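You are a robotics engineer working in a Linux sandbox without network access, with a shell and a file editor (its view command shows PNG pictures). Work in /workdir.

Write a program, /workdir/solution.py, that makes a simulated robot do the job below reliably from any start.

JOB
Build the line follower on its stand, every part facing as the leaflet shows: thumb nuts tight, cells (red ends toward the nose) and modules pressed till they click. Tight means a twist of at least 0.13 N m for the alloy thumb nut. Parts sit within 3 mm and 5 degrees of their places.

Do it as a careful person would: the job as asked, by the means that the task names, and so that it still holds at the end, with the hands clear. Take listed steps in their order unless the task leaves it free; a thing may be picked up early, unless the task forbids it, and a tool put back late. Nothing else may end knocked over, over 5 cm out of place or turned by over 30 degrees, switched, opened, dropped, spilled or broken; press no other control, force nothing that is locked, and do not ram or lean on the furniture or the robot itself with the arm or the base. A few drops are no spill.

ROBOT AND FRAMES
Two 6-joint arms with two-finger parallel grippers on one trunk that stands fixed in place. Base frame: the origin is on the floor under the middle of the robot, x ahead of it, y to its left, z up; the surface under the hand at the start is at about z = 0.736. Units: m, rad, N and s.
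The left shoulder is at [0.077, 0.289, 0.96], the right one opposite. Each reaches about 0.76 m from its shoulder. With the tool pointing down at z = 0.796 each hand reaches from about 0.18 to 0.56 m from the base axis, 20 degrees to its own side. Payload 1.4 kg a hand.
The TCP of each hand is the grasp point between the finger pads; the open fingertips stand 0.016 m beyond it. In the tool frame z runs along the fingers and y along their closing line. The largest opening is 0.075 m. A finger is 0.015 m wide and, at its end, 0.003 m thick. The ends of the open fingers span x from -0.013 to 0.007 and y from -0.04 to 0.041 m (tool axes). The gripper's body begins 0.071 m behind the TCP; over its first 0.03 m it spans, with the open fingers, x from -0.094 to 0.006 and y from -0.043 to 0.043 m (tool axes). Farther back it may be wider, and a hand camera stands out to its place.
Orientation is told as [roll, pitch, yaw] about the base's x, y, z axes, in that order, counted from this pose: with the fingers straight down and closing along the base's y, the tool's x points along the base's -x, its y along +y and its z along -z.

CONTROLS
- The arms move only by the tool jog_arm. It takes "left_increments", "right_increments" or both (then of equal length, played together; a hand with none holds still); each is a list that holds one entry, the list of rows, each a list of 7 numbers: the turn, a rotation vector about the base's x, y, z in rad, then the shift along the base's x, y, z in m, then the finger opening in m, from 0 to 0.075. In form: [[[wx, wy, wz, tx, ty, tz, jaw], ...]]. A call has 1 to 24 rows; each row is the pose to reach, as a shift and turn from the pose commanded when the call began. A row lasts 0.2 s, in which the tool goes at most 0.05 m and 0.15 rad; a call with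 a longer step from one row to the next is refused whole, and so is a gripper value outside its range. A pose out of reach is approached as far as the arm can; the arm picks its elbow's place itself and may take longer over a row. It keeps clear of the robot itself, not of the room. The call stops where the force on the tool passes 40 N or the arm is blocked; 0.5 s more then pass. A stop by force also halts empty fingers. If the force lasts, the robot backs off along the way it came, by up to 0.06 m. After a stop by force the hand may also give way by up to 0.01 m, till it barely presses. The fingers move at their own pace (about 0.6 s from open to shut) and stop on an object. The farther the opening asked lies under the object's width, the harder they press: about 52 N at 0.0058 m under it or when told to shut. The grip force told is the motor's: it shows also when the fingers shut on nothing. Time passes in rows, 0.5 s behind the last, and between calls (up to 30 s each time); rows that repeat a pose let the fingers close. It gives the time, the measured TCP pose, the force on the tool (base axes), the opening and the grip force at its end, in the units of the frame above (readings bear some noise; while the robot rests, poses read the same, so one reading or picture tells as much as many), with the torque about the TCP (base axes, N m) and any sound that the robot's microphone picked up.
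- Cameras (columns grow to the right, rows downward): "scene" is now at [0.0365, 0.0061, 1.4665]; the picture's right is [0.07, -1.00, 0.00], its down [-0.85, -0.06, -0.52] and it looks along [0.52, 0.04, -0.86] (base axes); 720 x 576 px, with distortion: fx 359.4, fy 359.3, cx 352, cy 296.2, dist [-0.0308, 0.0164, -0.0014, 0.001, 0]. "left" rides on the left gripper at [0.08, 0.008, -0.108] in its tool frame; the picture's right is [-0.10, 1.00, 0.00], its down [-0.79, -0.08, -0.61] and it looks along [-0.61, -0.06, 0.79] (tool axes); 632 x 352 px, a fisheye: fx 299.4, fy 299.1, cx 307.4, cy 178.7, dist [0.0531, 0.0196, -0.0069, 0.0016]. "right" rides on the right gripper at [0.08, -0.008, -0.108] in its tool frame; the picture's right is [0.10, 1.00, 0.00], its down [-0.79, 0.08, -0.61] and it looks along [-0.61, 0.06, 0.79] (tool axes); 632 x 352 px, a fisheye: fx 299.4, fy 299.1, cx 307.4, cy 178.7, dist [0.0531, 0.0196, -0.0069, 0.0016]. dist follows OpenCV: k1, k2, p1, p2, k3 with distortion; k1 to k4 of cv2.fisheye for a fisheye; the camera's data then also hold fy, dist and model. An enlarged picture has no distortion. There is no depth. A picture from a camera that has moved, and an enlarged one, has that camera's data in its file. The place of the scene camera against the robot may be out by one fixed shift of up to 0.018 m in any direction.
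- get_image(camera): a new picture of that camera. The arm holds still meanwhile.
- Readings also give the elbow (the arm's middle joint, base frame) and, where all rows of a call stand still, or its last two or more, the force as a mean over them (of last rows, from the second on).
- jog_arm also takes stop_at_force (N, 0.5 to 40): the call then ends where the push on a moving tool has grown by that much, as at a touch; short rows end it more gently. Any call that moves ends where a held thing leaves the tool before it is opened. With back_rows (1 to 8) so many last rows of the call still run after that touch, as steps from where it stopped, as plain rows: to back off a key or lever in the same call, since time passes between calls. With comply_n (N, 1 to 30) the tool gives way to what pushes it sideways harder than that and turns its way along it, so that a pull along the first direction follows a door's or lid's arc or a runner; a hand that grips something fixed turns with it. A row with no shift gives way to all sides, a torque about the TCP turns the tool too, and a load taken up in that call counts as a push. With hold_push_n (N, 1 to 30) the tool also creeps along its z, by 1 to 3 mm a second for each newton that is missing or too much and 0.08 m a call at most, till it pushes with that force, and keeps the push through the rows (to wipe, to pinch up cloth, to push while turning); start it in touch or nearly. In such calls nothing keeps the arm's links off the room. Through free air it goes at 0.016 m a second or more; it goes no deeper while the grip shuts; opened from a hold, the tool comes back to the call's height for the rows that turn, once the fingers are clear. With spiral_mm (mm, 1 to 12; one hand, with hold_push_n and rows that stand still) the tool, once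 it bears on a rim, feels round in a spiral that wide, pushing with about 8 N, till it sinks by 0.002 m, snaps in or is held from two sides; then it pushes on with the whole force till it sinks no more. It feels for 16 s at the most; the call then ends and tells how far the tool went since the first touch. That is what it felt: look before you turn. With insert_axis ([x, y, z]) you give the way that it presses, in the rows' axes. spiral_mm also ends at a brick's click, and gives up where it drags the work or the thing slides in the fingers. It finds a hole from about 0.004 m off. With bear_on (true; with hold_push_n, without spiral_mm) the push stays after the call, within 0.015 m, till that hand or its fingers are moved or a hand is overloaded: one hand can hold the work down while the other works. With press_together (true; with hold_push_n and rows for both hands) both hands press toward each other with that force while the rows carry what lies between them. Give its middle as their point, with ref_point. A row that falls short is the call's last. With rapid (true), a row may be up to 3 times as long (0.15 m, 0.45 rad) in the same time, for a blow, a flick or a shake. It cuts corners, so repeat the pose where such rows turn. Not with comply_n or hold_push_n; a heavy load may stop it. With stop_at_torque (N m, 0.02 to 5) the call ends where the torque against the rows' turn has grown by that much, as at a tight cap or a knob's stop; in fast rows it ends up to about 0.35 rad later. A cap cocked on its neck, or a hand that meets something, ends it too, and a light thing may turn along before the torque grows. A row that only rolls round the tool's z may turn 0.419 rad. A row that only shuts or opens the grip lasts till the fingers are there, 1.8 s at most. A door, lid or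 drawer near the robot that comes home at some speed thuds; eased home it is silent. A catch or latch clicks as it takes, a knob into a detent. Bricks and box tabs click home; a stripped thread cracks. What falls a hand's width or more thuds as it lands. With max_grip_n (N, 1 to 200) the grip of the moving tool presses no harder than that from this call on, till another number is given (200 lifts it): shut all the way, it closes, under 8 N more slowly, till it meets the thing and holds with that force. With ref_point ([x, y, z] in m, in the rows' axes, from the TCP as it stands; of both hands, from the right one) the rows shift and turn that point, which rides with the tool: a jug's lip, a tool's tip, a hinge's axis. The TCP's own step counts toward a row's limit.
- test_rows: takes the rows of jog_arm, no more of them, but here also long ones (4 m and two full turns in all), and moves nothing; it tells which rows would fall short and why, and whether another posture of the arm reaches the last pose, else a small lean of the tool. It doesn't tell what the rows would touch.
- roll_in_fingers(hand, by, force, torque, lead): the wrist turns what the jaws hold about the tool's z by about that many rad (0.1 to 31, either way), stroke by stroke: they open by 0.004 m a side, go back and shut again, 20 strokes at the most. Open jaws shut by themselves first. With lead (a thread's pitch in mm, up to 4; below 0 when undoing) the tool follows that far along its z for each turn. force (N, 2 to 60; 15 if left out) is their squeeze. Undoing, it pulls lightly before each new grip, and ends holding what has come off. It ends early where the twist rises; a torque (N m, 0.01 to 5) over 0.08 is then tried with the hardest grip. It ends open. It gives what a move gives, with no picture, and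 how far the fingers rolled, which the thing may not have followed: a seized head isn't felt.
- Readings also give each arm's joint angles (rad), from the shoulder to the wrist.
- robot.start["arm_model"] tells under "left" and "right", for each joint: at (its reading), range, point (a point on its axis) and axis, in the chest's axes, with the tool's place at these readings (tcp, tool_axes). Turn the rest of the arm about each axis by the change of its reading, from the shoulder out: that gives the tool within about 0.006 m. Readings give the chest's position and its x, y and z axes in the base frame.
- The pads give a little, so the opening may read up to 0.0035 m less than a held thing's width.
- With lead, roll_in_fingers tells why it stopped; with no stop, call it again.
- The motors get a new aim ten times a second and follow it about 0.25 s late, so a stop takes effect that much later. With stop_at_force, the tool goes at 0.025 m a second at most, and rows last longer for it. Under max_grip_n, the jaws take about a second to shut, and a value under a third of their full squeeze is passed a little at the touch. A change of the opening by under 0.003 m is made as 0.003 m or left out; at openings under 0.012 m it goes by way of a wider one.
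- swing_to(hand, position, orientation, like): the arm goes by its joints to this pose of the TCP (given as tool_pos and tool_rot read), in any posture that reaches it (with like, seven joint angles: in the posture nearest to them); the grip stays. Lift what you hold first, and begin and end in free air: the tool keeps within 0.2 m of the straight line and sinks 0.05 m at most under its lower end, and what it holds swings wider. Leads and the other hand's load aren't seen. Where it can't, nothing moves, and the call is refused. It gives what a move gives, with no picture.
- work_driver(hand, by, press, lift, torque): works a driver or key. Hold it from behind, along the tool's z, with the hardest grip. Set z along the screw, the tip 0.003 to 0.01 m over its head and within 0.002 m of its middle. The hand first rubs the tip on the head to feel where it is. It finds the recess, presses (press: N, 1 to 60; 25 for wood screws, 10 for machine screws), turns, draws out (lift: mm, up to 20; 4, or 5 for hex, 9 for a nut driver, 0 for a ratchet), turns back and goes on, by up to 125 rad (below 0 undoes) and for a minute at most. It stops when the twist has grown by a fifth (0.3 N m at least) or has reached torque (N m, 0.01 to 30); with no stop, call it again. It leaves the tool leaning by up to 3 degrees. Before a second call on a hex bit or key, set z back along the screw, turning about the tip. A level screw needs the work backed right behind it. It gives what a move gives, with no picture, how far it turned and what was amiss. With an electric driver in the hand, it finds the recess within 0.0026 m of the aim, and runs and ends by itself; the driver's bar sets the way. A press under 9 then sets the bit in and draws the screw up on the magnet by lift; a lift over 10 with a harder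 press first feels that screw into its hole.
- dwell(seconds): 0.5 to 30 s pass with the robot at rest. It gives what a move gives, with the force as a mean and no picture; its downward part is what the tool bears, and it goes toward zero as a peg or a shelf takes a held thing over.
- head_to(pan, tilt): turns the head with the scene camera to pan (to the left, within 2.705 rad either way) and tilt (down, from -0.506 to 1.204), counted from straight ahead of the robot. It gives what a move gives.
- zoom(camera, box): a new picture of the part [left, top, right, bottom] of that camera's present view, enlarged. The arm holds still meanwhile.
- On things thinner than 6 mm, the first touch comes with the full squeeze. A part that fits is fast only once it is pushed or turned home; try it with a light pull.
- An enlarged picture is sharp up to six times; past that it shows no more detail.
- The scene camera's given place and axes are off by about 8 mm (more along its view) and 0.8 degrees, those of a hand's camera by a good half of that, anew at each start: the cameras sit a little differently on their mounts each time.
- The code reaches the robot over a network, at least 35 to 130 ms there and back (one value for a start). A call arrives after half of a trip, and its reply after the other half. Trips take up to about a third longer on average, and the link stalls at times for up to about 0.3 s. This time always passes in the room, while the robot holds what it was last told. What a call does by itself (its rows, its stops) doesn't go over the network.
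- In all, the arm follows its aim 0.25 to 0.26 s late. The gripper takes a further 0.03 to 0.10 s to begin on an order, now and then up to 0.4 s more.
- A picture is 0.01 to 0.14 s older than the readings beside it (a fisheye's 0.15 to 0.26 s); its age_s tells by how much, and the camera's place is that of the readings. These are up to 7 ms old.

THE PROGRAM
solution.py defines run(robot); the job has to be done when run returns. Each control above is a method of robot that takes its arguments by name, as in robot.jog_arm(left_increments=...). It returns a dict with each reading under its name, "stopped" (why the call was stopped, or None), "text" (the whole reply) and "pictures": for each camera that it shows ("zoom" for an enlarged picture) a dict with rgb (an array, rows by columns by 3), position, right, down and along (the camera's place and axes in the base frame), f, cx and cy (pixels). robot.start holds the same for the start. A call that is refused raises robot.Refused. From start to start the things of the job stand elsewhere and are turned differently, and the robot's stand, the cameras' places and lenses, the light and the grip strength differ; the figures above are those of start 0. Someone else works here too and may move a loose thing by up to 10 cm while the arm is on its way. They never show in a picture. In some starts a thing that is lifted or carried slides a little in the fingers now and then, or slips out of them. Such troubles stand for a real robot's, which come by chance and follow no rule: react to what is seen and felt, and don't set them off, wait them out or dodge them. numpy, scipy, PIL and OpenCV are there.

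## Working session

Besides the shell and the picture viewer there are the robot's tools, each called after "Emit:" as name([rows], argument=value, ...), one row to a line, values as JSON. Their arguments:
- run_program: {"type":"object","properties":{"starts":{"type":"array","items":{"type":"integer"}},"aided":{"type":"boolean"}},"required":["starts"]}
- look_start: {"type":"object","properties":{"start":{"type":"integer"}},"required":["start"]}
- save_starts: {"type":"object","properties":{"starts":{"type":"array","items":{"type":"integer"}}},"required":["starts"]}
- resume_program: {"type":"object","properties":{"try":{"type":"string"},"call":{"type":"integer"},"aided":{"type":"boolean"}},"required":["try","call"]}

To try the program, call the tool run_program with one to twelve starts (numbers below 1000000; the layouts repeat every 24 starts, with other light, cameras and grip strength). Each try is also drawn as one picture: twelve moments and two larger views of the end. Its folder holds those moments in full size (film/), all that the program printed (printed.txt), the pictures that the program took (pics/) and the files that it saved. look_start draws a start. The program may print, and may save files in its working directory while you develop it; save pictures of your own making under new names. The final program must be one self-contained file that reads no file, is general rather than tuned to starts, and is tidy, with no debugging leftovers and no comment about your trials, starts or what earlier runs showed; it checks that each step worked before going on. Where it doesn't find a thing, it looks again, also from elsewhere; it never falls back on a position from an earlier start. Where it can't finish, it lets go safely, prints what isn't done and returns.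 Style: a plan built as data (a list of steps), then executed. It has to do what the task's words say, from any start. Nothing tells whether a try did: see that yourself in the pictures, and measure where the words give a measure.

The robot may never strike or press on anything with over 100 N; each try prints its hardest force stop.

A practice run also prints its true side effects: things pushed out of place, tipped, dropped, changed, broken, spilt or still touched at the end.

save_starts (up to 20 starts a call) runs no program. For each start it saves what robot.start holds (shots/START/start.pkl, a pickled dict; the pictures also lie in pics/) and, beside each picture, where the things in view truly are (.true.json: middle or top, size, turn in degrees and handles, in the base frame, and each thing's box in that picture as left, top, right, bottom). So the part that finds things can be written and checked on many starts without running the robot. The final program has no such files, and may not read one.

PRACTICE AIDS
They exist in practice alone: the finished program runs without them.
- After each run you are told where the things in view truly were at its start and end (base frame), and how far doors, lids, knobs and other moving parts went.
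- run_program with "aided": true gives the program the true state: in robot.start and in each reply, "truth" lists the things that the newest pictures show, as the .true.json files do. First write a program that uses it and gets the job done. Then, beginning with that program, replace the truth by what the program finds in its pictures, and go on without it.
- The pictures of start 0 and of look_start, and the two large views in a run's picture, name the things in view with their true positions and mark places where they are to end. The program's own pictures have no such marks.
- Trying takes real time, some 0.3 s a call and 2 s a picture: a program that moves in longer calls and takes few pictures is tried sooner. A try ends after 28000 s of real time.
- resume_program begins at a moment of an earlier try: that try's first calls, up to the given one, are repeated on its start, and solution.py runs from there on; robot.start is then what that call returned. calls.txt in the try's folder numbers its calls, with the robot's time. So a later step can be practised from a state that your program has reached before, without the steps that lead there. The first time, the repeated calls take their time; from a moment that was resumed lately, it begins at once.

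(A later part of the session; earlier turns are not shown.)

Emit:
run_program(starts=[173,8,9,10,11,12,13,14,22,23], aided=true)

```text
start 173: the program ran to its end; ended at 1737 s after 902 calls; force stops 0; side effects: none; picture: runs/066_start173/film.png
truly, at the start (base frame, m): drive unit middle [0.511, 0.385, 0.788], turned -87.0 degrees; drive unit middle [0.516, 0.285, 0.788], turned -87.0 degrees; clamp bar middle [0.47, 0.46, 0.771], turned -87.0 degrees; upper deck middle [0.586, -0.201, 0.773], turned -87.0 degrees; lithium cell middle [0.374, 0.367, 0.765], turned 135.0 degrees; line sensor middle [0.643, -0.069, 0.763], turned -170.0 degrees; lithium cell middle [0.607, 0.117, 0.765], turned 60.0 degrees; line sensor middle [0.45, -0.265, 0.763], turned 32.0 degrees; alloy thumb nut middle [0.636, -0.109, 0.762], turned -32.0 degrees; alloy thumb nut middle [0.366, -0.11, 0.75], turned 22.0 degrees; alloy thumb nut middle [0.526, -0.395, 0.75], turned 18.0 degrees; controller board middle [0.502, -0.226, 0.763], turned -167.0 degrees; driver module middle [0.587, -0.312, 0.765], turned -141.0 degrees; buzzer module middle [0.324, -0.287, 0.752], turned 39.0 degrees; range sensor middle [0.422, -0.366, 0.764], turned -97.0 degrees
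truly, at the end (base frame, m): drive unit middle [0.555, -0.045, 0.792], turned 93.0 degrees; drive unit middle [0.473, -0.048, 0.792], turned -87.0 degrees; clamp bar middle [0.514, -0.047, 0.808], turned -86.0 degrees; upper deck middle [0.509, 0.055, 0.815], turned -88.0 degrees; lithium cell middle [0.527, 0.056, 0.791], turned -88.0 degrees; line sensor middle [0.532, 0.182, 0.79], turned -87.0 degrees; lithium cell middle [0.492, 0.054, 0.791], turned -88.0 degrees; line sensor middle [0.474, 0.18, 0.79], turned -87.0 degrees; alloy thumb nut middle [0.512, -0.005, 0.819], turned -39.0 degrees; alloy thumb nut middle [0.506, 0.115, 0.819], turned 15.0 degrees; alloy thumb nut middle [0.514, -0.047, 0.817], turned -179.0 degrees; controller board middle [0.51, 0.026, 0.823], turned -87.0 degrees; driver module middle [0.509, 0.057, 0.825], turned -88.0 degrees; buzzer module middle [0.508, 0.086, 0.825], turned -88.0 degrees; range sensor middle [0.505, 0.145, 0.798], turned -87.0 degrees
TROUBLE the drive unit does not go all the way down
calls 902 sim 1737 real 2626

start 8: the program ran to its end; ended at 1591 s after 854 calls; force stops 0; side effects: none; picture: runs/066_start8/film.png
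truly, at the start (base frame, m): drive unit middle [0.507, 0.421, 0.777], turned -84.0 degrees; drive unit middle [0.517, 0.321, 0.777], turned -84.0 degrees; clamp bar middle [0.461, 0.493, 0.76], turned -84.0 degrees; upper deck middle [0.615, -0.159, 0.761], turned -84.0 degrees; lithium cell middle [0.426, 0.56, 0.742], turned -106.0 degrees; line sensor middle [0.491, -0.077, 0.752], turned 140.0 degrees; lithium cell middle [0.43, 0.304, 0.754], turned -84.0 degrees; line sensor middle [0.674, -0.166, 0.752], turned -123.0 degrees; alloy thumb nut middle [0.61, 0.192, 0.751], turned -132.0 degrees; alloy thumb nut middle [0.422, 0.131, 0.751], turned 170.0 degrees; alloy thumb nut middle [0.431, -0.101, 0.751], turned -157.0 degrees; controller board middle [0.674, -0.346, 0.739], turned 136.0 degrees; driver module middle [0.518, -0.36, 0.739], turned -53.0 degrees; buzzer module middle [0.369, 0.043, 0.742], turned 178.0 degrees; range sensor middle [0.397, -0.228, 0.741], turned 162.0 degrees
truly, at the end (base frame, m): drive unit middle [0.574, -0.005, 0.781], turned 96.0 degrees; drive unit middle [0.493, -0.014, 0.781], turned -84.0 degrees; clamp bar middle [0.534, -0.009, 0.796], turned 98.0 degrees; upper deck middle [0.523, 0.092, 0.803], turned -84.0 degrees; lithium cell middle [0.506, 0.09, 0.78], turned -84.0 degrees; line sensor middle [0.538, 0.22, 0.778], turned 96.0 degrees; line sensor middle [0.481, 0.214, 0.778], turned 95.0 degrees; alloy thumb nut middle [0.53, 0.032, 0.808], turned 153.0 degrees; alloy thumb nut middle [0.517, 0.152, 0.808], turned -10.0 degrees; alloy thumb nut middle [0.534, -0.009, 0.805], turned 51.0 degrees; controller board middle [0.352, -0.086, 0.739], turned 126.0 degrees; driver module middle [0.523, 0.094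, 0.813], turned -84.0 degrees; buzzer module middle [0.52, 0.123, 0.813], turned -84.0 degrees; range sensor middle [0.513, 0.181, 0.787], turned -84.0 degrees
TROUBLE the clamp bar has slid in the fingers
TROUBLE the fingers do not get round the controller
TROUBLE the fingers have missed the controller
TROUBLE the controller is no longer where it was
TROUBLE the controller is no longer where it was
FAILED at step 11
calls 854 sim 1591 real 2282

start 9: the program ran to its end; ended at 1647 s after 797 calls; force stops 0; side effects: none; picture: runs/066_start9/film.png
truly, at the start (base frame, m): drive unit middle [0.533, 0.276, 0.791], turned -90.0 degrees; drive unit middle [0.534, 0.176, 0.791], turned -90.0 degrees; clamp bar middle [0.495, 0.352, 0.774], turned -90.0 degrees; upper deck middle [0.584, -0.312, 0.775], turned -90.0 degrees; lithium cell middle [0.528, 0.426, 0.756], turned 21.0 degrees; line sensor middle [0.618, -0.117, 0.766], turned -115.0 degrees; lithium cell middle [0.633, 0.167, 0.768], turned -56.0 degrees; line sensor middle [0.636, -0.432, 0.766], turned -151.0 degrees; alloy thumb nut middle [0.562, -0.2, 0.765], turned 126.0 degrees; alloy thumb nut middle [0.406, -0.236, 0.765], turned -30.0 degrees; alloy thumb nut middle [0.329, -0.041, 0.753], turned 143.0 degrees; controller board middle [0.42, -0.457, 0.766], turned -178.0 degrees; driver module middle [0.396, -0.147, 0.768], turned -122.0 degrees; buzzer module middle [0.651, -0.341, 0.768], turned 133.0 degrees; range sensor middle [0.382, -0.301, 0.764], turned -180.0 degrees
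truly, at the end (base frame, m): drive unit middle [0.477, -0.156, 0.795], turned -89.0 degrees; drive unit middle [0.559, -0.155, 0.795], turned 90.0 degrees; clamp bar middle [0.518, -0.155, 0.81], turned -90.0 degrees; upper deck middle [0.517, -0.053, 0.817], turned -89.0 degrees; lithium cell middle [0.535, -0.053, 0.794], turned -89.0 degrees; line sensor middle [0.545, 0.073, 0.792], turned 90.0 degrees; lithium cell middle [0.5, -0.053, 0.794], turned -90.0 degrees; line sensor middle [0.487, 0.072, 0.792], turned 90.0 degrees; alloy thumb nut middle [0.518, -0.113, 0.822], turned 94.0 degrees; alloy thumb nut middle [0.518, -0.155, 0.819], turned -106.0 degrees; alloy thumb nut middle [0.517, 0.007, 0.822], turned -106.0 degrees; controller board middle [0.517, -0.082, 0.825], turned -89.0 degrees; driver module middle [0.517, -0.051, 0.827], turned -90.0 degrees; buzzer module middle [0.517, -0.022, 0.827], turned -90.0 degrees; range sensor middle [0.516, 0.037, 0.801], turned -90.0 degrees
calls 797 sim 1647 real 2529

start 10: the program ran to its end; ended at 1522 s after 834 calls; force stops 0; side effects: none; picture: runs/066_start10/film.png
truly, at the start (base frame, m): drive unit middle [0.466, 0.317, 0.791], turned -80.0 degrees; drive unit middle [0.483, 0.219, 0.791], turned -80.0 degrees; clamp bar middle [0.415, 0.386, 0.774], turned -80.0 degrees; upper deck middle [0.614, -0.254, 0.775], turned -80.0 degrees; lithium cell middle [0.335, 0.424, 0.764], turned 118.0 degrees; line sensor middle [0.622, -0.088, 0.766], turned -166.0 degrees; lithium cell middle [0.391, 0.139, 0.768], turned -73.0 degrees; line sensor middle [0.634, -0.387, 0.766], turned -73.0 degrees; alloy thumb nut middle [0.476, -0.202, 0.765], turned 177.0 degrees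; alloy thumb nut middle [0.293, -0.031, 0.753], turned 128.0 degrees; alloy thumb nut middle [0.398, -0.051, 0.765], turned -153.0 degrees; controller board middle [0.394, -0.157, 0.763], turned 102.0 degrees; driver module middle [0.389, -0.277, 0.756], turned -24.0 degrees; buzzer module middle [0.679, -0.231, 0.768], turned 148.0 degrees; range sensor middle [0.582, -0.441, 0.755], turned 101.0 degrees; robot chassis middle [0.503, 0.002, 0.796], turned -80.0 degrees
truly, at the end (base frame, m): drive unit middle [0.564, -0.103, 0.795], turned 100.0 degrees; drive unit middle [0.483, -0.117, 0.795], turned -80.0 degrees; clamp bar middle [0.523, -0.11, 0.81], turned -81.0 degrees; upper deck middle [0.505, -0.01, 0.817], turned -80.0 degrees; lithium cell middle [0.488, -0.013, 0.794], turned -80.0 degrees; line sensor middle [0.512, 0.119, 0.792], turned 100.0 degrees; lithium cell middle [0.522, -0.007, 0.794], turned -80.0 degrees; line sensor middle [0.454, 0.109, 0.792], turned -80.0 degrees; alloy thumb nut middle [0.523, -0.111, 0.819], turned 85.0 degrees; alloy thumb nut middle [0.495, 0.049, 0.822], turned 164.0 degrees; alloy thumb nut middle [0.516, -0.069, 0.822], turned -172.0 degrees; controller board middle [0.51, -0.039, 0.825], turned -79.0 degrees; driver module middle [0.505, -0.008, 0.827], turned -80.0 degrees; buzzer module middle [0.5, 0.02, 0.827], turned -80.0 degrees; range sensor middle [0.489, 0.078, 0.801], turned -80.0 degrees
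calls 834 sim 1522 real 2246

start 11: the program ran to its end; ended at 1502 s after 791 calls; force stops 0; side effects: none; picture: runs/066_start11/film.png
truly, at the start (base frame, m): drive unit middle [0.643, 0.293, 0.792], turned -101.0 degrees; drive unit middle [0.624, 0.195, 0.792], turned -101.0 degrees; clamp bar middle [0.621, 0.376, 0.775], turned -101.0 degrees; upper deck middle [0.576, -0.293, 0.776], turned -101.0 degrees; lithium cell middle [0.469, 0.245, 0.765], turned 180.0 degrees; line sensor middle [0.631, -0.162, 0.767], turned -106.0 degrees; lithium cell middle [0.535, 0.204, 0.769], turned -101.0 degrees; line sensor middle [0.399, -0.116, 0.755], turned 143.0 degrees; alloy thumb nut middle [0.487, 0.039, 0.766], turned -165.0 degrees; alloy thumb nut middle [0.449, -0.018, 0.766], turned -130.0 degrees; alloy thumb nut middle [0.252, -0.238, 0.754], turned 53.0 degrees; controller board middle [0.424, -0.47, 0.755], turned 103.0 degrees; driver module middle [0.481, -0.253, 0.769], turned -53.0 degrees; buzzer module middle [0.535, -0.472, 0.757], turned -93.0 degrees; range sensor middle [0.367, -0.217, 0.756], turned 24.0 degrees; robot chassis middle [0.565, -0.015, 0.797], turned -101.0 degrees
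truly, at the end (base frame, m): drive unit middle [0.583, -0.134, 0.796], turned 79.0 degrees; drive unit middle [0.503, -0.118, 0.796], turned -101.0 degrees; clamp bar middle [0.542, -0.126, 0.811], turned -99.0 degrees; upper deck middle [0.562, -0.026, 0.818], turned -101.0 degrees; lithium cell middle [0.579, -0.029, 0.795], turned -101.0 degrees; line sensor middle [0.614, 0.092, 0.793], turned -101.0 degrees; lithium cell middle [0.545, -0.023, 0.795], turned -101.0 degrees; line sensor middle [0.558, 0.103, 0.793], turned 79.0 degrees; alloy thumb nut middle [0.574, 0.033, 0.823], turned 91.0 degrees; alloy thumb nut middle [0.551, -0.085, 0.823], turned -143.0 degrees; alloy thumb nut middle [0.543, -0.126, 0.82], turned -9.0 degrees; controller board middle [0.557, -0.055, 0.826], turned -101.0 degrees; driver module middle [0.563, -0.024, 0.828], turned -100.0 degrees; buzzer module middle [0.568, 0.004, 0.828], turned -100.0 degrees; range sensor middle [0.579, 0.062, 0.802], turned -101.0 degrees
calls 791 sim 1502 real 2222

start 12: the program ran to its end; ended at 630 s after 323 calls; force stops 0; side effects: none; picture: runs/066_start12/film.png
truly, at the start (base frame, m): drive unit middle [0.47, 0.47, 0.778], turned -82.0 degrees; drive unit middle [0.484, 0.371, 0.778], turned -82.0 degrees; clamp bar middle [0.422, 0.541, 0.761], turned -82.0 degrees; upper deck middle [0.598, -0.106, 0.762], turned -82.0 degrees; lithium cell middle [0.395, 0.635, 0.743], turned 73.0 degrees; line sensor middle [0.446, -0.031, 0.753], turned -82.0 degrees; lithium cell middle [0.587, 0.363, 0.755], turned 76.0 degrees; line sensor middle [0.651, -0.199, 0.753], turned -152.0 degrees; alloy thumb nut middle [0.594, 0.145, 0.752], turned -96.0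 degrees; alloy thumb nut middle [0.513, -0.158, 0.752], turned -167.0 degrees; alloy thumb nut middle [0.367, -0.098, 0.74], turned -113.0 degrees; controller board middle [0.412, -0.262, 0.749], turned -88.0 degrees; driver module middle [0.569, -0.238, 0.755], turned -52.0 degrees; buzzer module middle [0.556, -0.177, 0.755], turned -75.0 degrees; range sensor middle [0.483, -0.277, 0.754], turned -78.0 degrees
truly, at the end (base frame, m): drive unit middle [0.552, 0.047, 0.782], turned 98.0 degrees; drive unit middle [0.471, 0.035, 0.782], turned -82.0 degrees; clamp bar middle [0.511, 0.041, 0.797], turned -80.0 degrees; upper deck middle [0.204, 0.262, 0.738], turned -37.0 degrees; lithium cell middle [0.514, 0.145, 0.781], turned -82.0 degrees; line sensor middle [0.446, -0.031, 0.753], turned -82.0 degrees; lithium cell middle [0.48, 0.14, 0.781], turned -82.0 degrees; line sensor middle [0.651, -0.199, 0.753], turned -152.0 degrees; alloy thumb nut middle [0.594, 0.145, 0.752], turned -96.0 degrees; alloy thumb nut middle [0.513, -0.158, 0.752], turned -167.0 degrees; alloy thumb nut middle [0.511, 0.041, 0.806], turned 111.0 degrees; controller board middle [0.411, -0.263, 0.748], turned -86.0 degrees; driver module middle [0.569, -0.238, 0.755], turned -52.0 degrees; buzzer module middle [0.556, -0.177, 0.755], turned -75.0 degrees; range sensor middle [0.483, -0.277, 0.754], turned -78.0 degrees
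TROUBLE there is no way to grip the deck
TROUBLE the deck slipped out of the fingers
TROUBLE there is no way to grip the deck
TROUBLE there is no way to grip the deck
FAILED at step 6
calls 323 sim 630 real 1117

start 13: the program ran to its end; ended at 1625 s after 832 calls; force stops 0; side effects: none; picture: runs/066_start13/film.png
truly, at the start (base frame, m): drive unit middle [0.625, 0.2, 0.79], turned -101.0 degrees; drive unit middle [0.605, 0.102, 0.79], turned -101.0 degrees; clamp bar middle [0.603, 0.283, 0.773], turned -101.0 degrees; upper deck middle [0.555, -0.385, 0.774], turned -101.0 degrees; lithium cell middle [0.437, -0.033, 0.767], turned -89.0 degrees; line sensor middle [0.434, -0.283, 0.765], turned 94.0 degrees; lithium cell middle [0.512, 0.088, 0.767], turned 65.0 degrees; line sensor middle [0.359, -0.152, 0.753], turned 131.0 degrees; alloy thumb nut middle [0.566, -0.287, 0.764], turned 103.0 degrees; alloy thumb nut middle [0.475, -0.408, 0.764], turned 96.0 degrees; alloy thumb nut middle [0.387, -0.556, 0.752], turned -94.0 degrees; controller board middle [0.507, -0.573, 0.752], turned -89.0 degrees; driver module middle [0.317, -0.515, 0.755], turned -116.0 degrees; buzzer module middle [0.368, -0.363, 0.767], turned 140.0 degrees; range sensor middle [0.337, -0.266, 0.754], turned 88.0 degrees; robot chassis middle [0.545, -0.107, 0.795], turned -101.0 degrees
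truly, at the end (base frame, m): drive unit middle [0.563, -0.226, 0.794], turned 79.0 degrees; drive unit middle [0.484, -0.21, 0.794], turned -102.0 degrees; clamp bar middle [0.523, -0.219, 0.809], turned -102.0 degrees; upper deck middle [0.543, -0.119, 0.816], turned -101.0 degrees; lithium cell middle [0.56, -0.122, 0.793], turned -101.0 degrees; line sensor middle [0.595, 0.0, 0.791], turned 78.0 degrees; lithium cell middle [0.526, -0.115, 0.793], turned -101.0 degrees; line sensor middle [0.539, 0.011, 0.791], turned -102.0 degrees; alloy thumb nut middle [0.531, -0.177, 0.821], turned 88.0 degrees; alloy thumb nut middle [0.554, -0.059, 0.821], turned 110.0 degrees; alloy thumb nut middle [0.523, -0.218, 0.818], turned 157.0 degrees; controller board middle [0.466, -0.699, 0.752], turned -137.0 degrees; driver module middle [0.543, -0.117, 0.826], turned -101.0 degrees; buzzer module middle [0.549, -0.088, 0.827], turned 79.0 degrees; range sensor middle [0.56, -0.03, 0.8], turned -101.0 degrees
TROUBLE the cell does not go into its seat
TROUBLE the fingers have missed the controller
TROUBLE the controller is no longer where it was
TROUBLE the controller is no longer where it was
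TROUBLE the controller is no longer where it was
FAILED at step 11
calls 832 sim 1625 real 2522

start 14: the program ran to its end; ended at 1263 s after 663 calls; force stops 0; side effects: none; picture: runs/066_start14/film.png
truly, at the start (base frame, m): drive unit middle [0.53, 0.259, 0.783], turned -92.0 degrees; drive unit middle [0.526, 0.159, 0.783], turned -92.0 degrees; clamp bar middle [0.495, 0.337, 0.765], turned -92.0 degrees; upper deck middle [0.555, -0.331, 0.767], turned -92.0 degrees; lithium cell middle [0.611, 0.275, 0.759], turned 99.0 degrees; line sensor middle [0.614, -0.244, 0.757], turned 73.0 degrees; lithium cell middle [0.437, 0.154, 0.759], turned -92.0 degrees; line sensor middle [0.396, -0.292, 0.757], turned 2.0 degrees; alloy thumb nut middle [0.407, -0.125, 0.756], turned -168.0 degrees; alloy thumb nut middle [0.324, -0.164, 0.744], turned -118.0 degrees; alloy thumb nut middle [0.64, -0.312, 0.756], turned 157.0 degrees; controller board middle [0.408, -0.48, 0.757], turned 136.0 degrees; driver module middle [0.491, -0.466, 0.759], turned -48.0 degrees; buzzer module middle [0.335, -0.313, 0.747], turned -156.0 degrees; range sensor middle [0.547, -0.506, 0.751], turned -90.0 degrees; robot chassis middle [0.5, -0.057, 0.787], turned -92.0 degrees
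truly, at the end (base frame, m): drive unit middle [0.536, -0.173, 0.787], turned 87.0 degrees; drive unit middle [0.455, -0.169, 0.786], turned -92.0 degrees; clamp bar middle [0.495, -0.171, 0.802], turned 87.0 degrees; upper deck middle [0.5, -0.069, 0.809], turned -92.0 degrees; lithium cell middle [0.482, -0.068, 0.785], turned -93.0 degrees; line sensor middle [0.476, 0.058, 0.784], turned 89.0 degrees; lithium cell middle [0.517, -0.07, 0.785], turned -92.0 degrees; line sensor middle [0.534, 0.056, 0.784], turned 88.0 degrees; alloy thumb nut middle [0.502, -0.009, 0.813], turned -167.0 degrees; alloy thumb nut middle [0.495, -0.171, 0.811], turned 86.0 degrees; alloy thumb nut middle [0.497, -0.129, 0.813], turned 134.0 degrees; controller board middle [0.498, -0.098, 0.817], turned -93.0 degrees; driver module middle [0.5, -0.067, 0.819], turned -92.0 degrees; buzzer module middle [0.501, -0.038, 0.819], turned -92.0 degrees; range sensor middle [0.503, 0.021, 0.792], turned -92.0 degrees
TROUBLE the range sensor is no longer where it was
TROUBLE the range sensor is no longer where it was
calls 663 sim 1263 real 1941

start 22: the program ran to its end; ended at 1674 s after 870 calls; force stops 0; side effects: none; picture: runs/066_start22/film.png
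truly, at the start (base frame, m): drive unit middle [0.503, 0.325, 0.786], turned -83.0 degrees; drive unit middle [0.515, 0.226, 0.786], turned -83.0 degrees; clamp bar middle [0.457, 0.397, 0.768], turned -83.0 degrees; upper deck middle [0.622, -0.253, 0.77], turned -83.0 degrees; lithium cell middle [0.378, 0.373, 0.763], turned 111.0 degrees; line sensor middle [0.471, -0.175, 0.761], turned -83.0 degrees; lithium cell middle [0.428, 0.207, 0.763], turned -83.0 degrees; line sensor middle [0.497, -0.472, 0.749], turned 124.0 degrees; alloy thumb nut middle [0.659, -0.065, 0.759], turned -131.0 degrees; alloy thumb nut middle [0.711, -0.223, 0.759], turned 149.0 degrees; alloy thumb nut middle [0.325, -0.032, 0.747], turned 124.0 degrees; controller board middle [0.569, -0.452, 0.748], turned -53.0 degrees; driver module middle [0.413, -0.065, 0.763], turned 1.0 degrees; buzzer module middle [0.679, -0.393, 0.763], turned -94.0 degrees; range sensor middle [0.382, -0.203, 0.75], turned -119.0 degrees; robot chassis middle [0.524, 0.008, 0.791], turned -83.0 degrees
truly, at the end (base frame, m): drive unit middle [0.579, -0.099, 0.79], turned 97.0 degrees; drive unit middle [0.498, -0.11, 0.79], turned -83.0 degrees; clamp bar middle [0.538, -0.104, 0.805], turned 96.0 degrees; upper deck middle [0.526, -0.003, 0.812], turned -82.0 degrees; lithium cell middle [0.543, -0.001, 0.789], turned -83.0 degrees; line sensor middle [0.539, 0.125, 0.787], turned -83.0 degrees; lithium cell middle [0.508, -0.006, 0.789], turned -83.0 degrees; line sensor middle [0.481, 0.118, 0.787], turned 98.0 degrees; alloy thumb nut middle [0.539, -0.105, 0.814], turned -11.0 degrees; alloy thumb nut middle [0.518, 0.056, 0.816], turned 123.0 degrees; alloy thumb nut middle [0.533,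 -0.063, 0.816], turned 9.0 degrees; controller board middle [0.529, -0.032, 0.82], turned -82.0 degrees; driver module middle [0.526, -0.001, 0.822], turned -82.0 degrees; buzzer module middle [0.522, 0.028, 0.822], turned -82.0 degrees; range sensor middle [0.514, 0.086, 0.796], turned -82.0 degrees
TROUBLE the thumb nut does not sit right
TROUBLE the thumb nut is no longer where it was
calls 870 sim 1674 real 2380

start 23: the program ran to its end; ended at 1696 s after 938 calls; force stops 0; side effects: none; picture: runs/066_start23/film.png
truly, at the start (base frame, m): drive unit middle [0.518, 0.399, 0.779], turned -89.0 degrees; drive unit middle [0.519, 0.299, 0.779], turned -89.0 degrees; clamp bar middle [0.48, 0.475, 0.761], turned -89.0 degrees; upper deck middle [0.572, -0.189, 0.763], turned -89.0 degrees; lithium cell middle [0.393, 0.357, 0.756], turned -66.0 degrees; line sensor middle [0.41, -0.03, 0.754], turned 4.0 degrees; lithium cell middle [0.613, 0.074, 0.756], turned 179.0 degrees; line sensor middle [0.397, 0.184, 0.754], turned 55.0 degrees; alloy thumb nut middle [0.418, -0.099, 0.752], turned 62.0 degrees; alloy thumb nut middle [0.438, -0.29, 0.752], turned -30.0 degrees; alloy thumb nut middle [0.385, -0.261, 0.752], turned -42.0 degrees; controller board middle [0.593, -0.307, 0.754], turned 137.0 degrees; driver module middle [0.391, -0.369, 0.744], turned 90.0 degrees; buzzer module middle [0.643, -0.191, 0.756], turned 131.0 degrees; range sensor middle [0.457, -0.36, 0.749], turned -97.0 degrees; robot chassis middle [0.504, 0.082, 0.784], turned -89.0 degrees
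truly, at the end (base frame, m): drive unit middle [0.546, -0.032, 0.783], turned 90.0 degrees; drive unit middle [0.464, -0.032, 0.783], turned -89.0 degrees; clamp bar middle [0.505, -0.032, 0.798], turned -91.0 degrees; upper deck middle [0.504, 0.071, 0.805], turned -90.0 degrees; lithium cell middle [0.521, 0.07, 0.782], turned -90.0 degrees; line sensor middle [0.474, 0.196, 0.78], turned 91.0 degrees; lithium cell middle [0.486, 0.07, 0.782], turned -90.0 degrees; line sensor middle [0.532, 0.196, 0.78], turned -90.0 degrees; alloy thumb nut middle [0.505, -0.032, 0.807], turned 65.0 degrees; alloy thumb nut middle [0.503, 0.13, 0.809], turned 102.0 degrees; alloy thumb nut middle [0.504, 0.01, 0.809], turned 36.0 degrees; controller board middle [0.504, 0.042, 0.813], turned -90.0 degrees; driver module middle [0.504, 0.073, 0.815], turned -90.0 degrees; buzzer module middle [0.504, 0.102, 0.815], turned -90.0 degrees; range sensor middle [0.503, 0.16, 0.789], turned -90.0 degrees
TROUBLE the clamp bar does not go into its seat
TROUBLE the clamp bar is no longer where it was
calls 938 sim 1696 real 2499
```

```bash
cd /workdir; ls dev dev/src; wc -l dev/src/*; ls runs | tail -20
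```

```text
dev:
B
C
K
L
M
T
V
a.out
an4.py
an5.py
an6.py
b.out
b1.py
b2.py
ba.py
build.py
bycall.py
bycrop.py
cal9.pkl
crops.py
d_patch.py
e1.py
e2.py
e3.py
e4.py
e5.py
e6.py
e7.py
ed.py
f1.py
f10.py
f11.py
f2.py
f3.py
f4.py
f5.py
f6.py
f7.py
f8.py
f9.py
flex.py
fr1.py
g1.py
g10.py
g2.py
g3.py
g4.py
g5.py
g6.py
g7.py
g8.py
g9.py
grip7.pkl
grip7b.pkl
harness.py
jl.py
k1.py
k2.py
k3.py
k4.py
k5.py
k6.py
kin0.py
lags.py
lib.py
m1.py
m2.py
m3.py
mont.py
o1.txt
o2.txt
ortho0.py
ortho1.py
p1.py
par.json
pk.py
pm.py
poses9.pkl
poses9b.pkl
poses9w.pkl
r1.py
sheet.py
src
sv.py
t1.py
t2.py
t3.py
t4.py
t5.py
t6.py
t7.pkl
t7.py
t8.py
t9.py
tidy.py
truth.py
u1.py
u2.py
u3.py
u4.py
u5.py
u6.out
u6.py
u7.py
u8.py
u9.py
v1.py
v2.py
v3.py
v4.py
v5.py
v6.py
w0.py
w1.py
w10.py
w11.py
w12.py
w13.py
w14.py
w15.py
w16.py
w17.py
w2.py
w3.py
w4.py
w5.py
w6.py
w7.py
w8.py
w9.py
wrap.py
x1.py
x2.py
x3.py
x4.py
x_base.py
y0.py
y1.py
y2.py
y3.py
y4.py
y5.py
y6.py
z1.py
z2.py
z3.py
z4.py
z5.py
z6.py
z7.py
z8.py
z9.py

dev/src:
a_math.py
b_solid.py
c_kit.py
d_vision.py
e_arm.py
f_eye.py
g_room.py
g_sight.py
h_world.py
i_search.py
j_grips.py
k_handle.py
l_fit.py
m_nut.py
n_plan.py
   126 dev/src/a_math.py
    80 dev/src/b_solid.py
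   213 dev/src/c_kit.py
   280 dev/src/d_vision.py
   367 dev/src/e_arm.py
   190 dev/src/f_eye.py
   119 dev/src/g_room.py
   302 dev/src/g_sight.py
   179 dev/src/h_world.py
   185 dev/src/i_search.py
   280 dev/src/j_grips.py
   194 dev/src/k_handle.py
   207 dev/src/l_fit.py
   120 dev/src/m_nut.py
   219 dev/src/n_plan.py
  3061 total
063_start20
064_start168
064_start169
064_start170
064_start171
064_start172
064_start173
064_start174
064_start175
065_start173
066_start10
066_start11
066_start12
066_start13
066_start14
066_start173
066_start22
066_start23
066_start8
066_start9
```

```bash
cd /workdir/dev; cat L; echo ----; cat z2.py; echo ----; cat z3.py; echo; cat build.py
```

```text
#!/bin/bash
# L run [filter]
cat /workdir/runs/$1*/log.txt | sed 's/  */ /g; s/np.float64//g; s/array//g; s/\.\([0-9]\)[0-9]\{8,\}/.\1/g; s/\[ /[/g; s/ \]/]/g' | cut -c1-${2:-260}
----
def truth_report(shop, true, kinds=None):
    o = []
    for t in REC.truth:
        k = KINDS.get(t['name'], 'other')
        c = apply(inverse(true), np.array(t['centre'])) / MM
        if (kinds is None or k in kinds) and abs(c[0]) < 150 and abs(c[1]) < 80: o.append(f"{k[:5]} {np.round(c, 1)} y{t['yaw'] - np.degrees(np.arctan2(true[1, 0], true[0, 0])):.0f} t{t.get('tilt')}")
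    say('TRUTH', *o)
def do_steps(shop, steps, tries=4):
    globals()['TRIES'] = tries
    fails = 0
    for i in steps:
        step = PLAN[i]; t0 = REC.t; c0 = REC.calls
        say('=== STEP', i, step.name)
        if attempt(shop, partial(carry_out, step=step)):
            print('FAILED at step', i); fails += 1
            if i in (0, 1, 2, 6) or fails > 2 or attempt(shop, recover): break
        if getattr(shop, 'true', None) is not None: truth_report(shop, shop.true, [step.kind, 'chassis'])
        say('done', i, round(REC.t - t0), 's', REC.calls - c0, 'calls')
        checkpoint(f'after{i}', shop)
    attempt(shop, stand_clear)
def begin(robot):
    globals()['TRIES'] = 3
    if BLOB:
        shop = restore(BLOB)
        have = [p.kind for p in shop.parts + shop.lost + [h.held for h in shop.hands if h.held]]
        shop.lost += [Part(k, None) for k in set(LOOSE) for _ in range(LOOSE.count(k) - have.count(k))]
        if any(h.held for h in shop.hands): recover(shop)
        search(shop)
        return shop
    true = true_board(robot.start['truth']) if any(t['name'] == 'clamp bar' for t in robot.start.get('truth', [])) and any(t['name'] == 'upper deck' for t in robot.start['truth']) else None
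    shop = Workshop(robot); shop.true = true
    assert not (attempt(shop, learn_mounts) or attempt(shop, find_parts))
    say('PARTS', *[f'{p.kind[:4]} {np.round(p.middle / MM)}' for p in shop.parts[4:]], 'LOST', *[p.kind for p in shop.lost])
    checkpoint('ready', shop)
    attempt(shop, bring_forward)
    checkpoint('cleared', shop)
    return shop
----
def experiment(robot):
    shop = begin(robot)
    do_steps(shop, [i for i, step in enumerate(PLAN) if not fitted_in(shop, step)])

import sys,glob,base64,zlib,os,re
s='\n\n'.join(open(f).read().rstrip()+'\n' for f in sorted(glob.glob('/workdir/dev/src/*.py')))
args=sys.argv[1:]
if args:
    s=s.replace('\ndef run(robot):','\ndef real_run(robot):')
    s+=open('/workdir/dev/harness.py').read();first=0;blob=None
    for a in args:
        if a.endswith('.pkl'):
            first=int(re.search(r'cp_(\d+)_',a).group(1));blob=base64.b64encode(zlib.compress(open(a,'rb').read())).decode();print('resume',a.split('/')[-2],first)
        else: s+='\n'+open('/workdir/dev/'+a).read()
    s+=f'\nFIRST_CALL={first}\nBLOB={blob!r}\n'
if not args: s=''.join(l for l in s.splitlines(True) if not l.rstrip().endswith('#D'))
open('/workdir/solution.py','w').write(s);compile(s,'solution.py','exec')
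```

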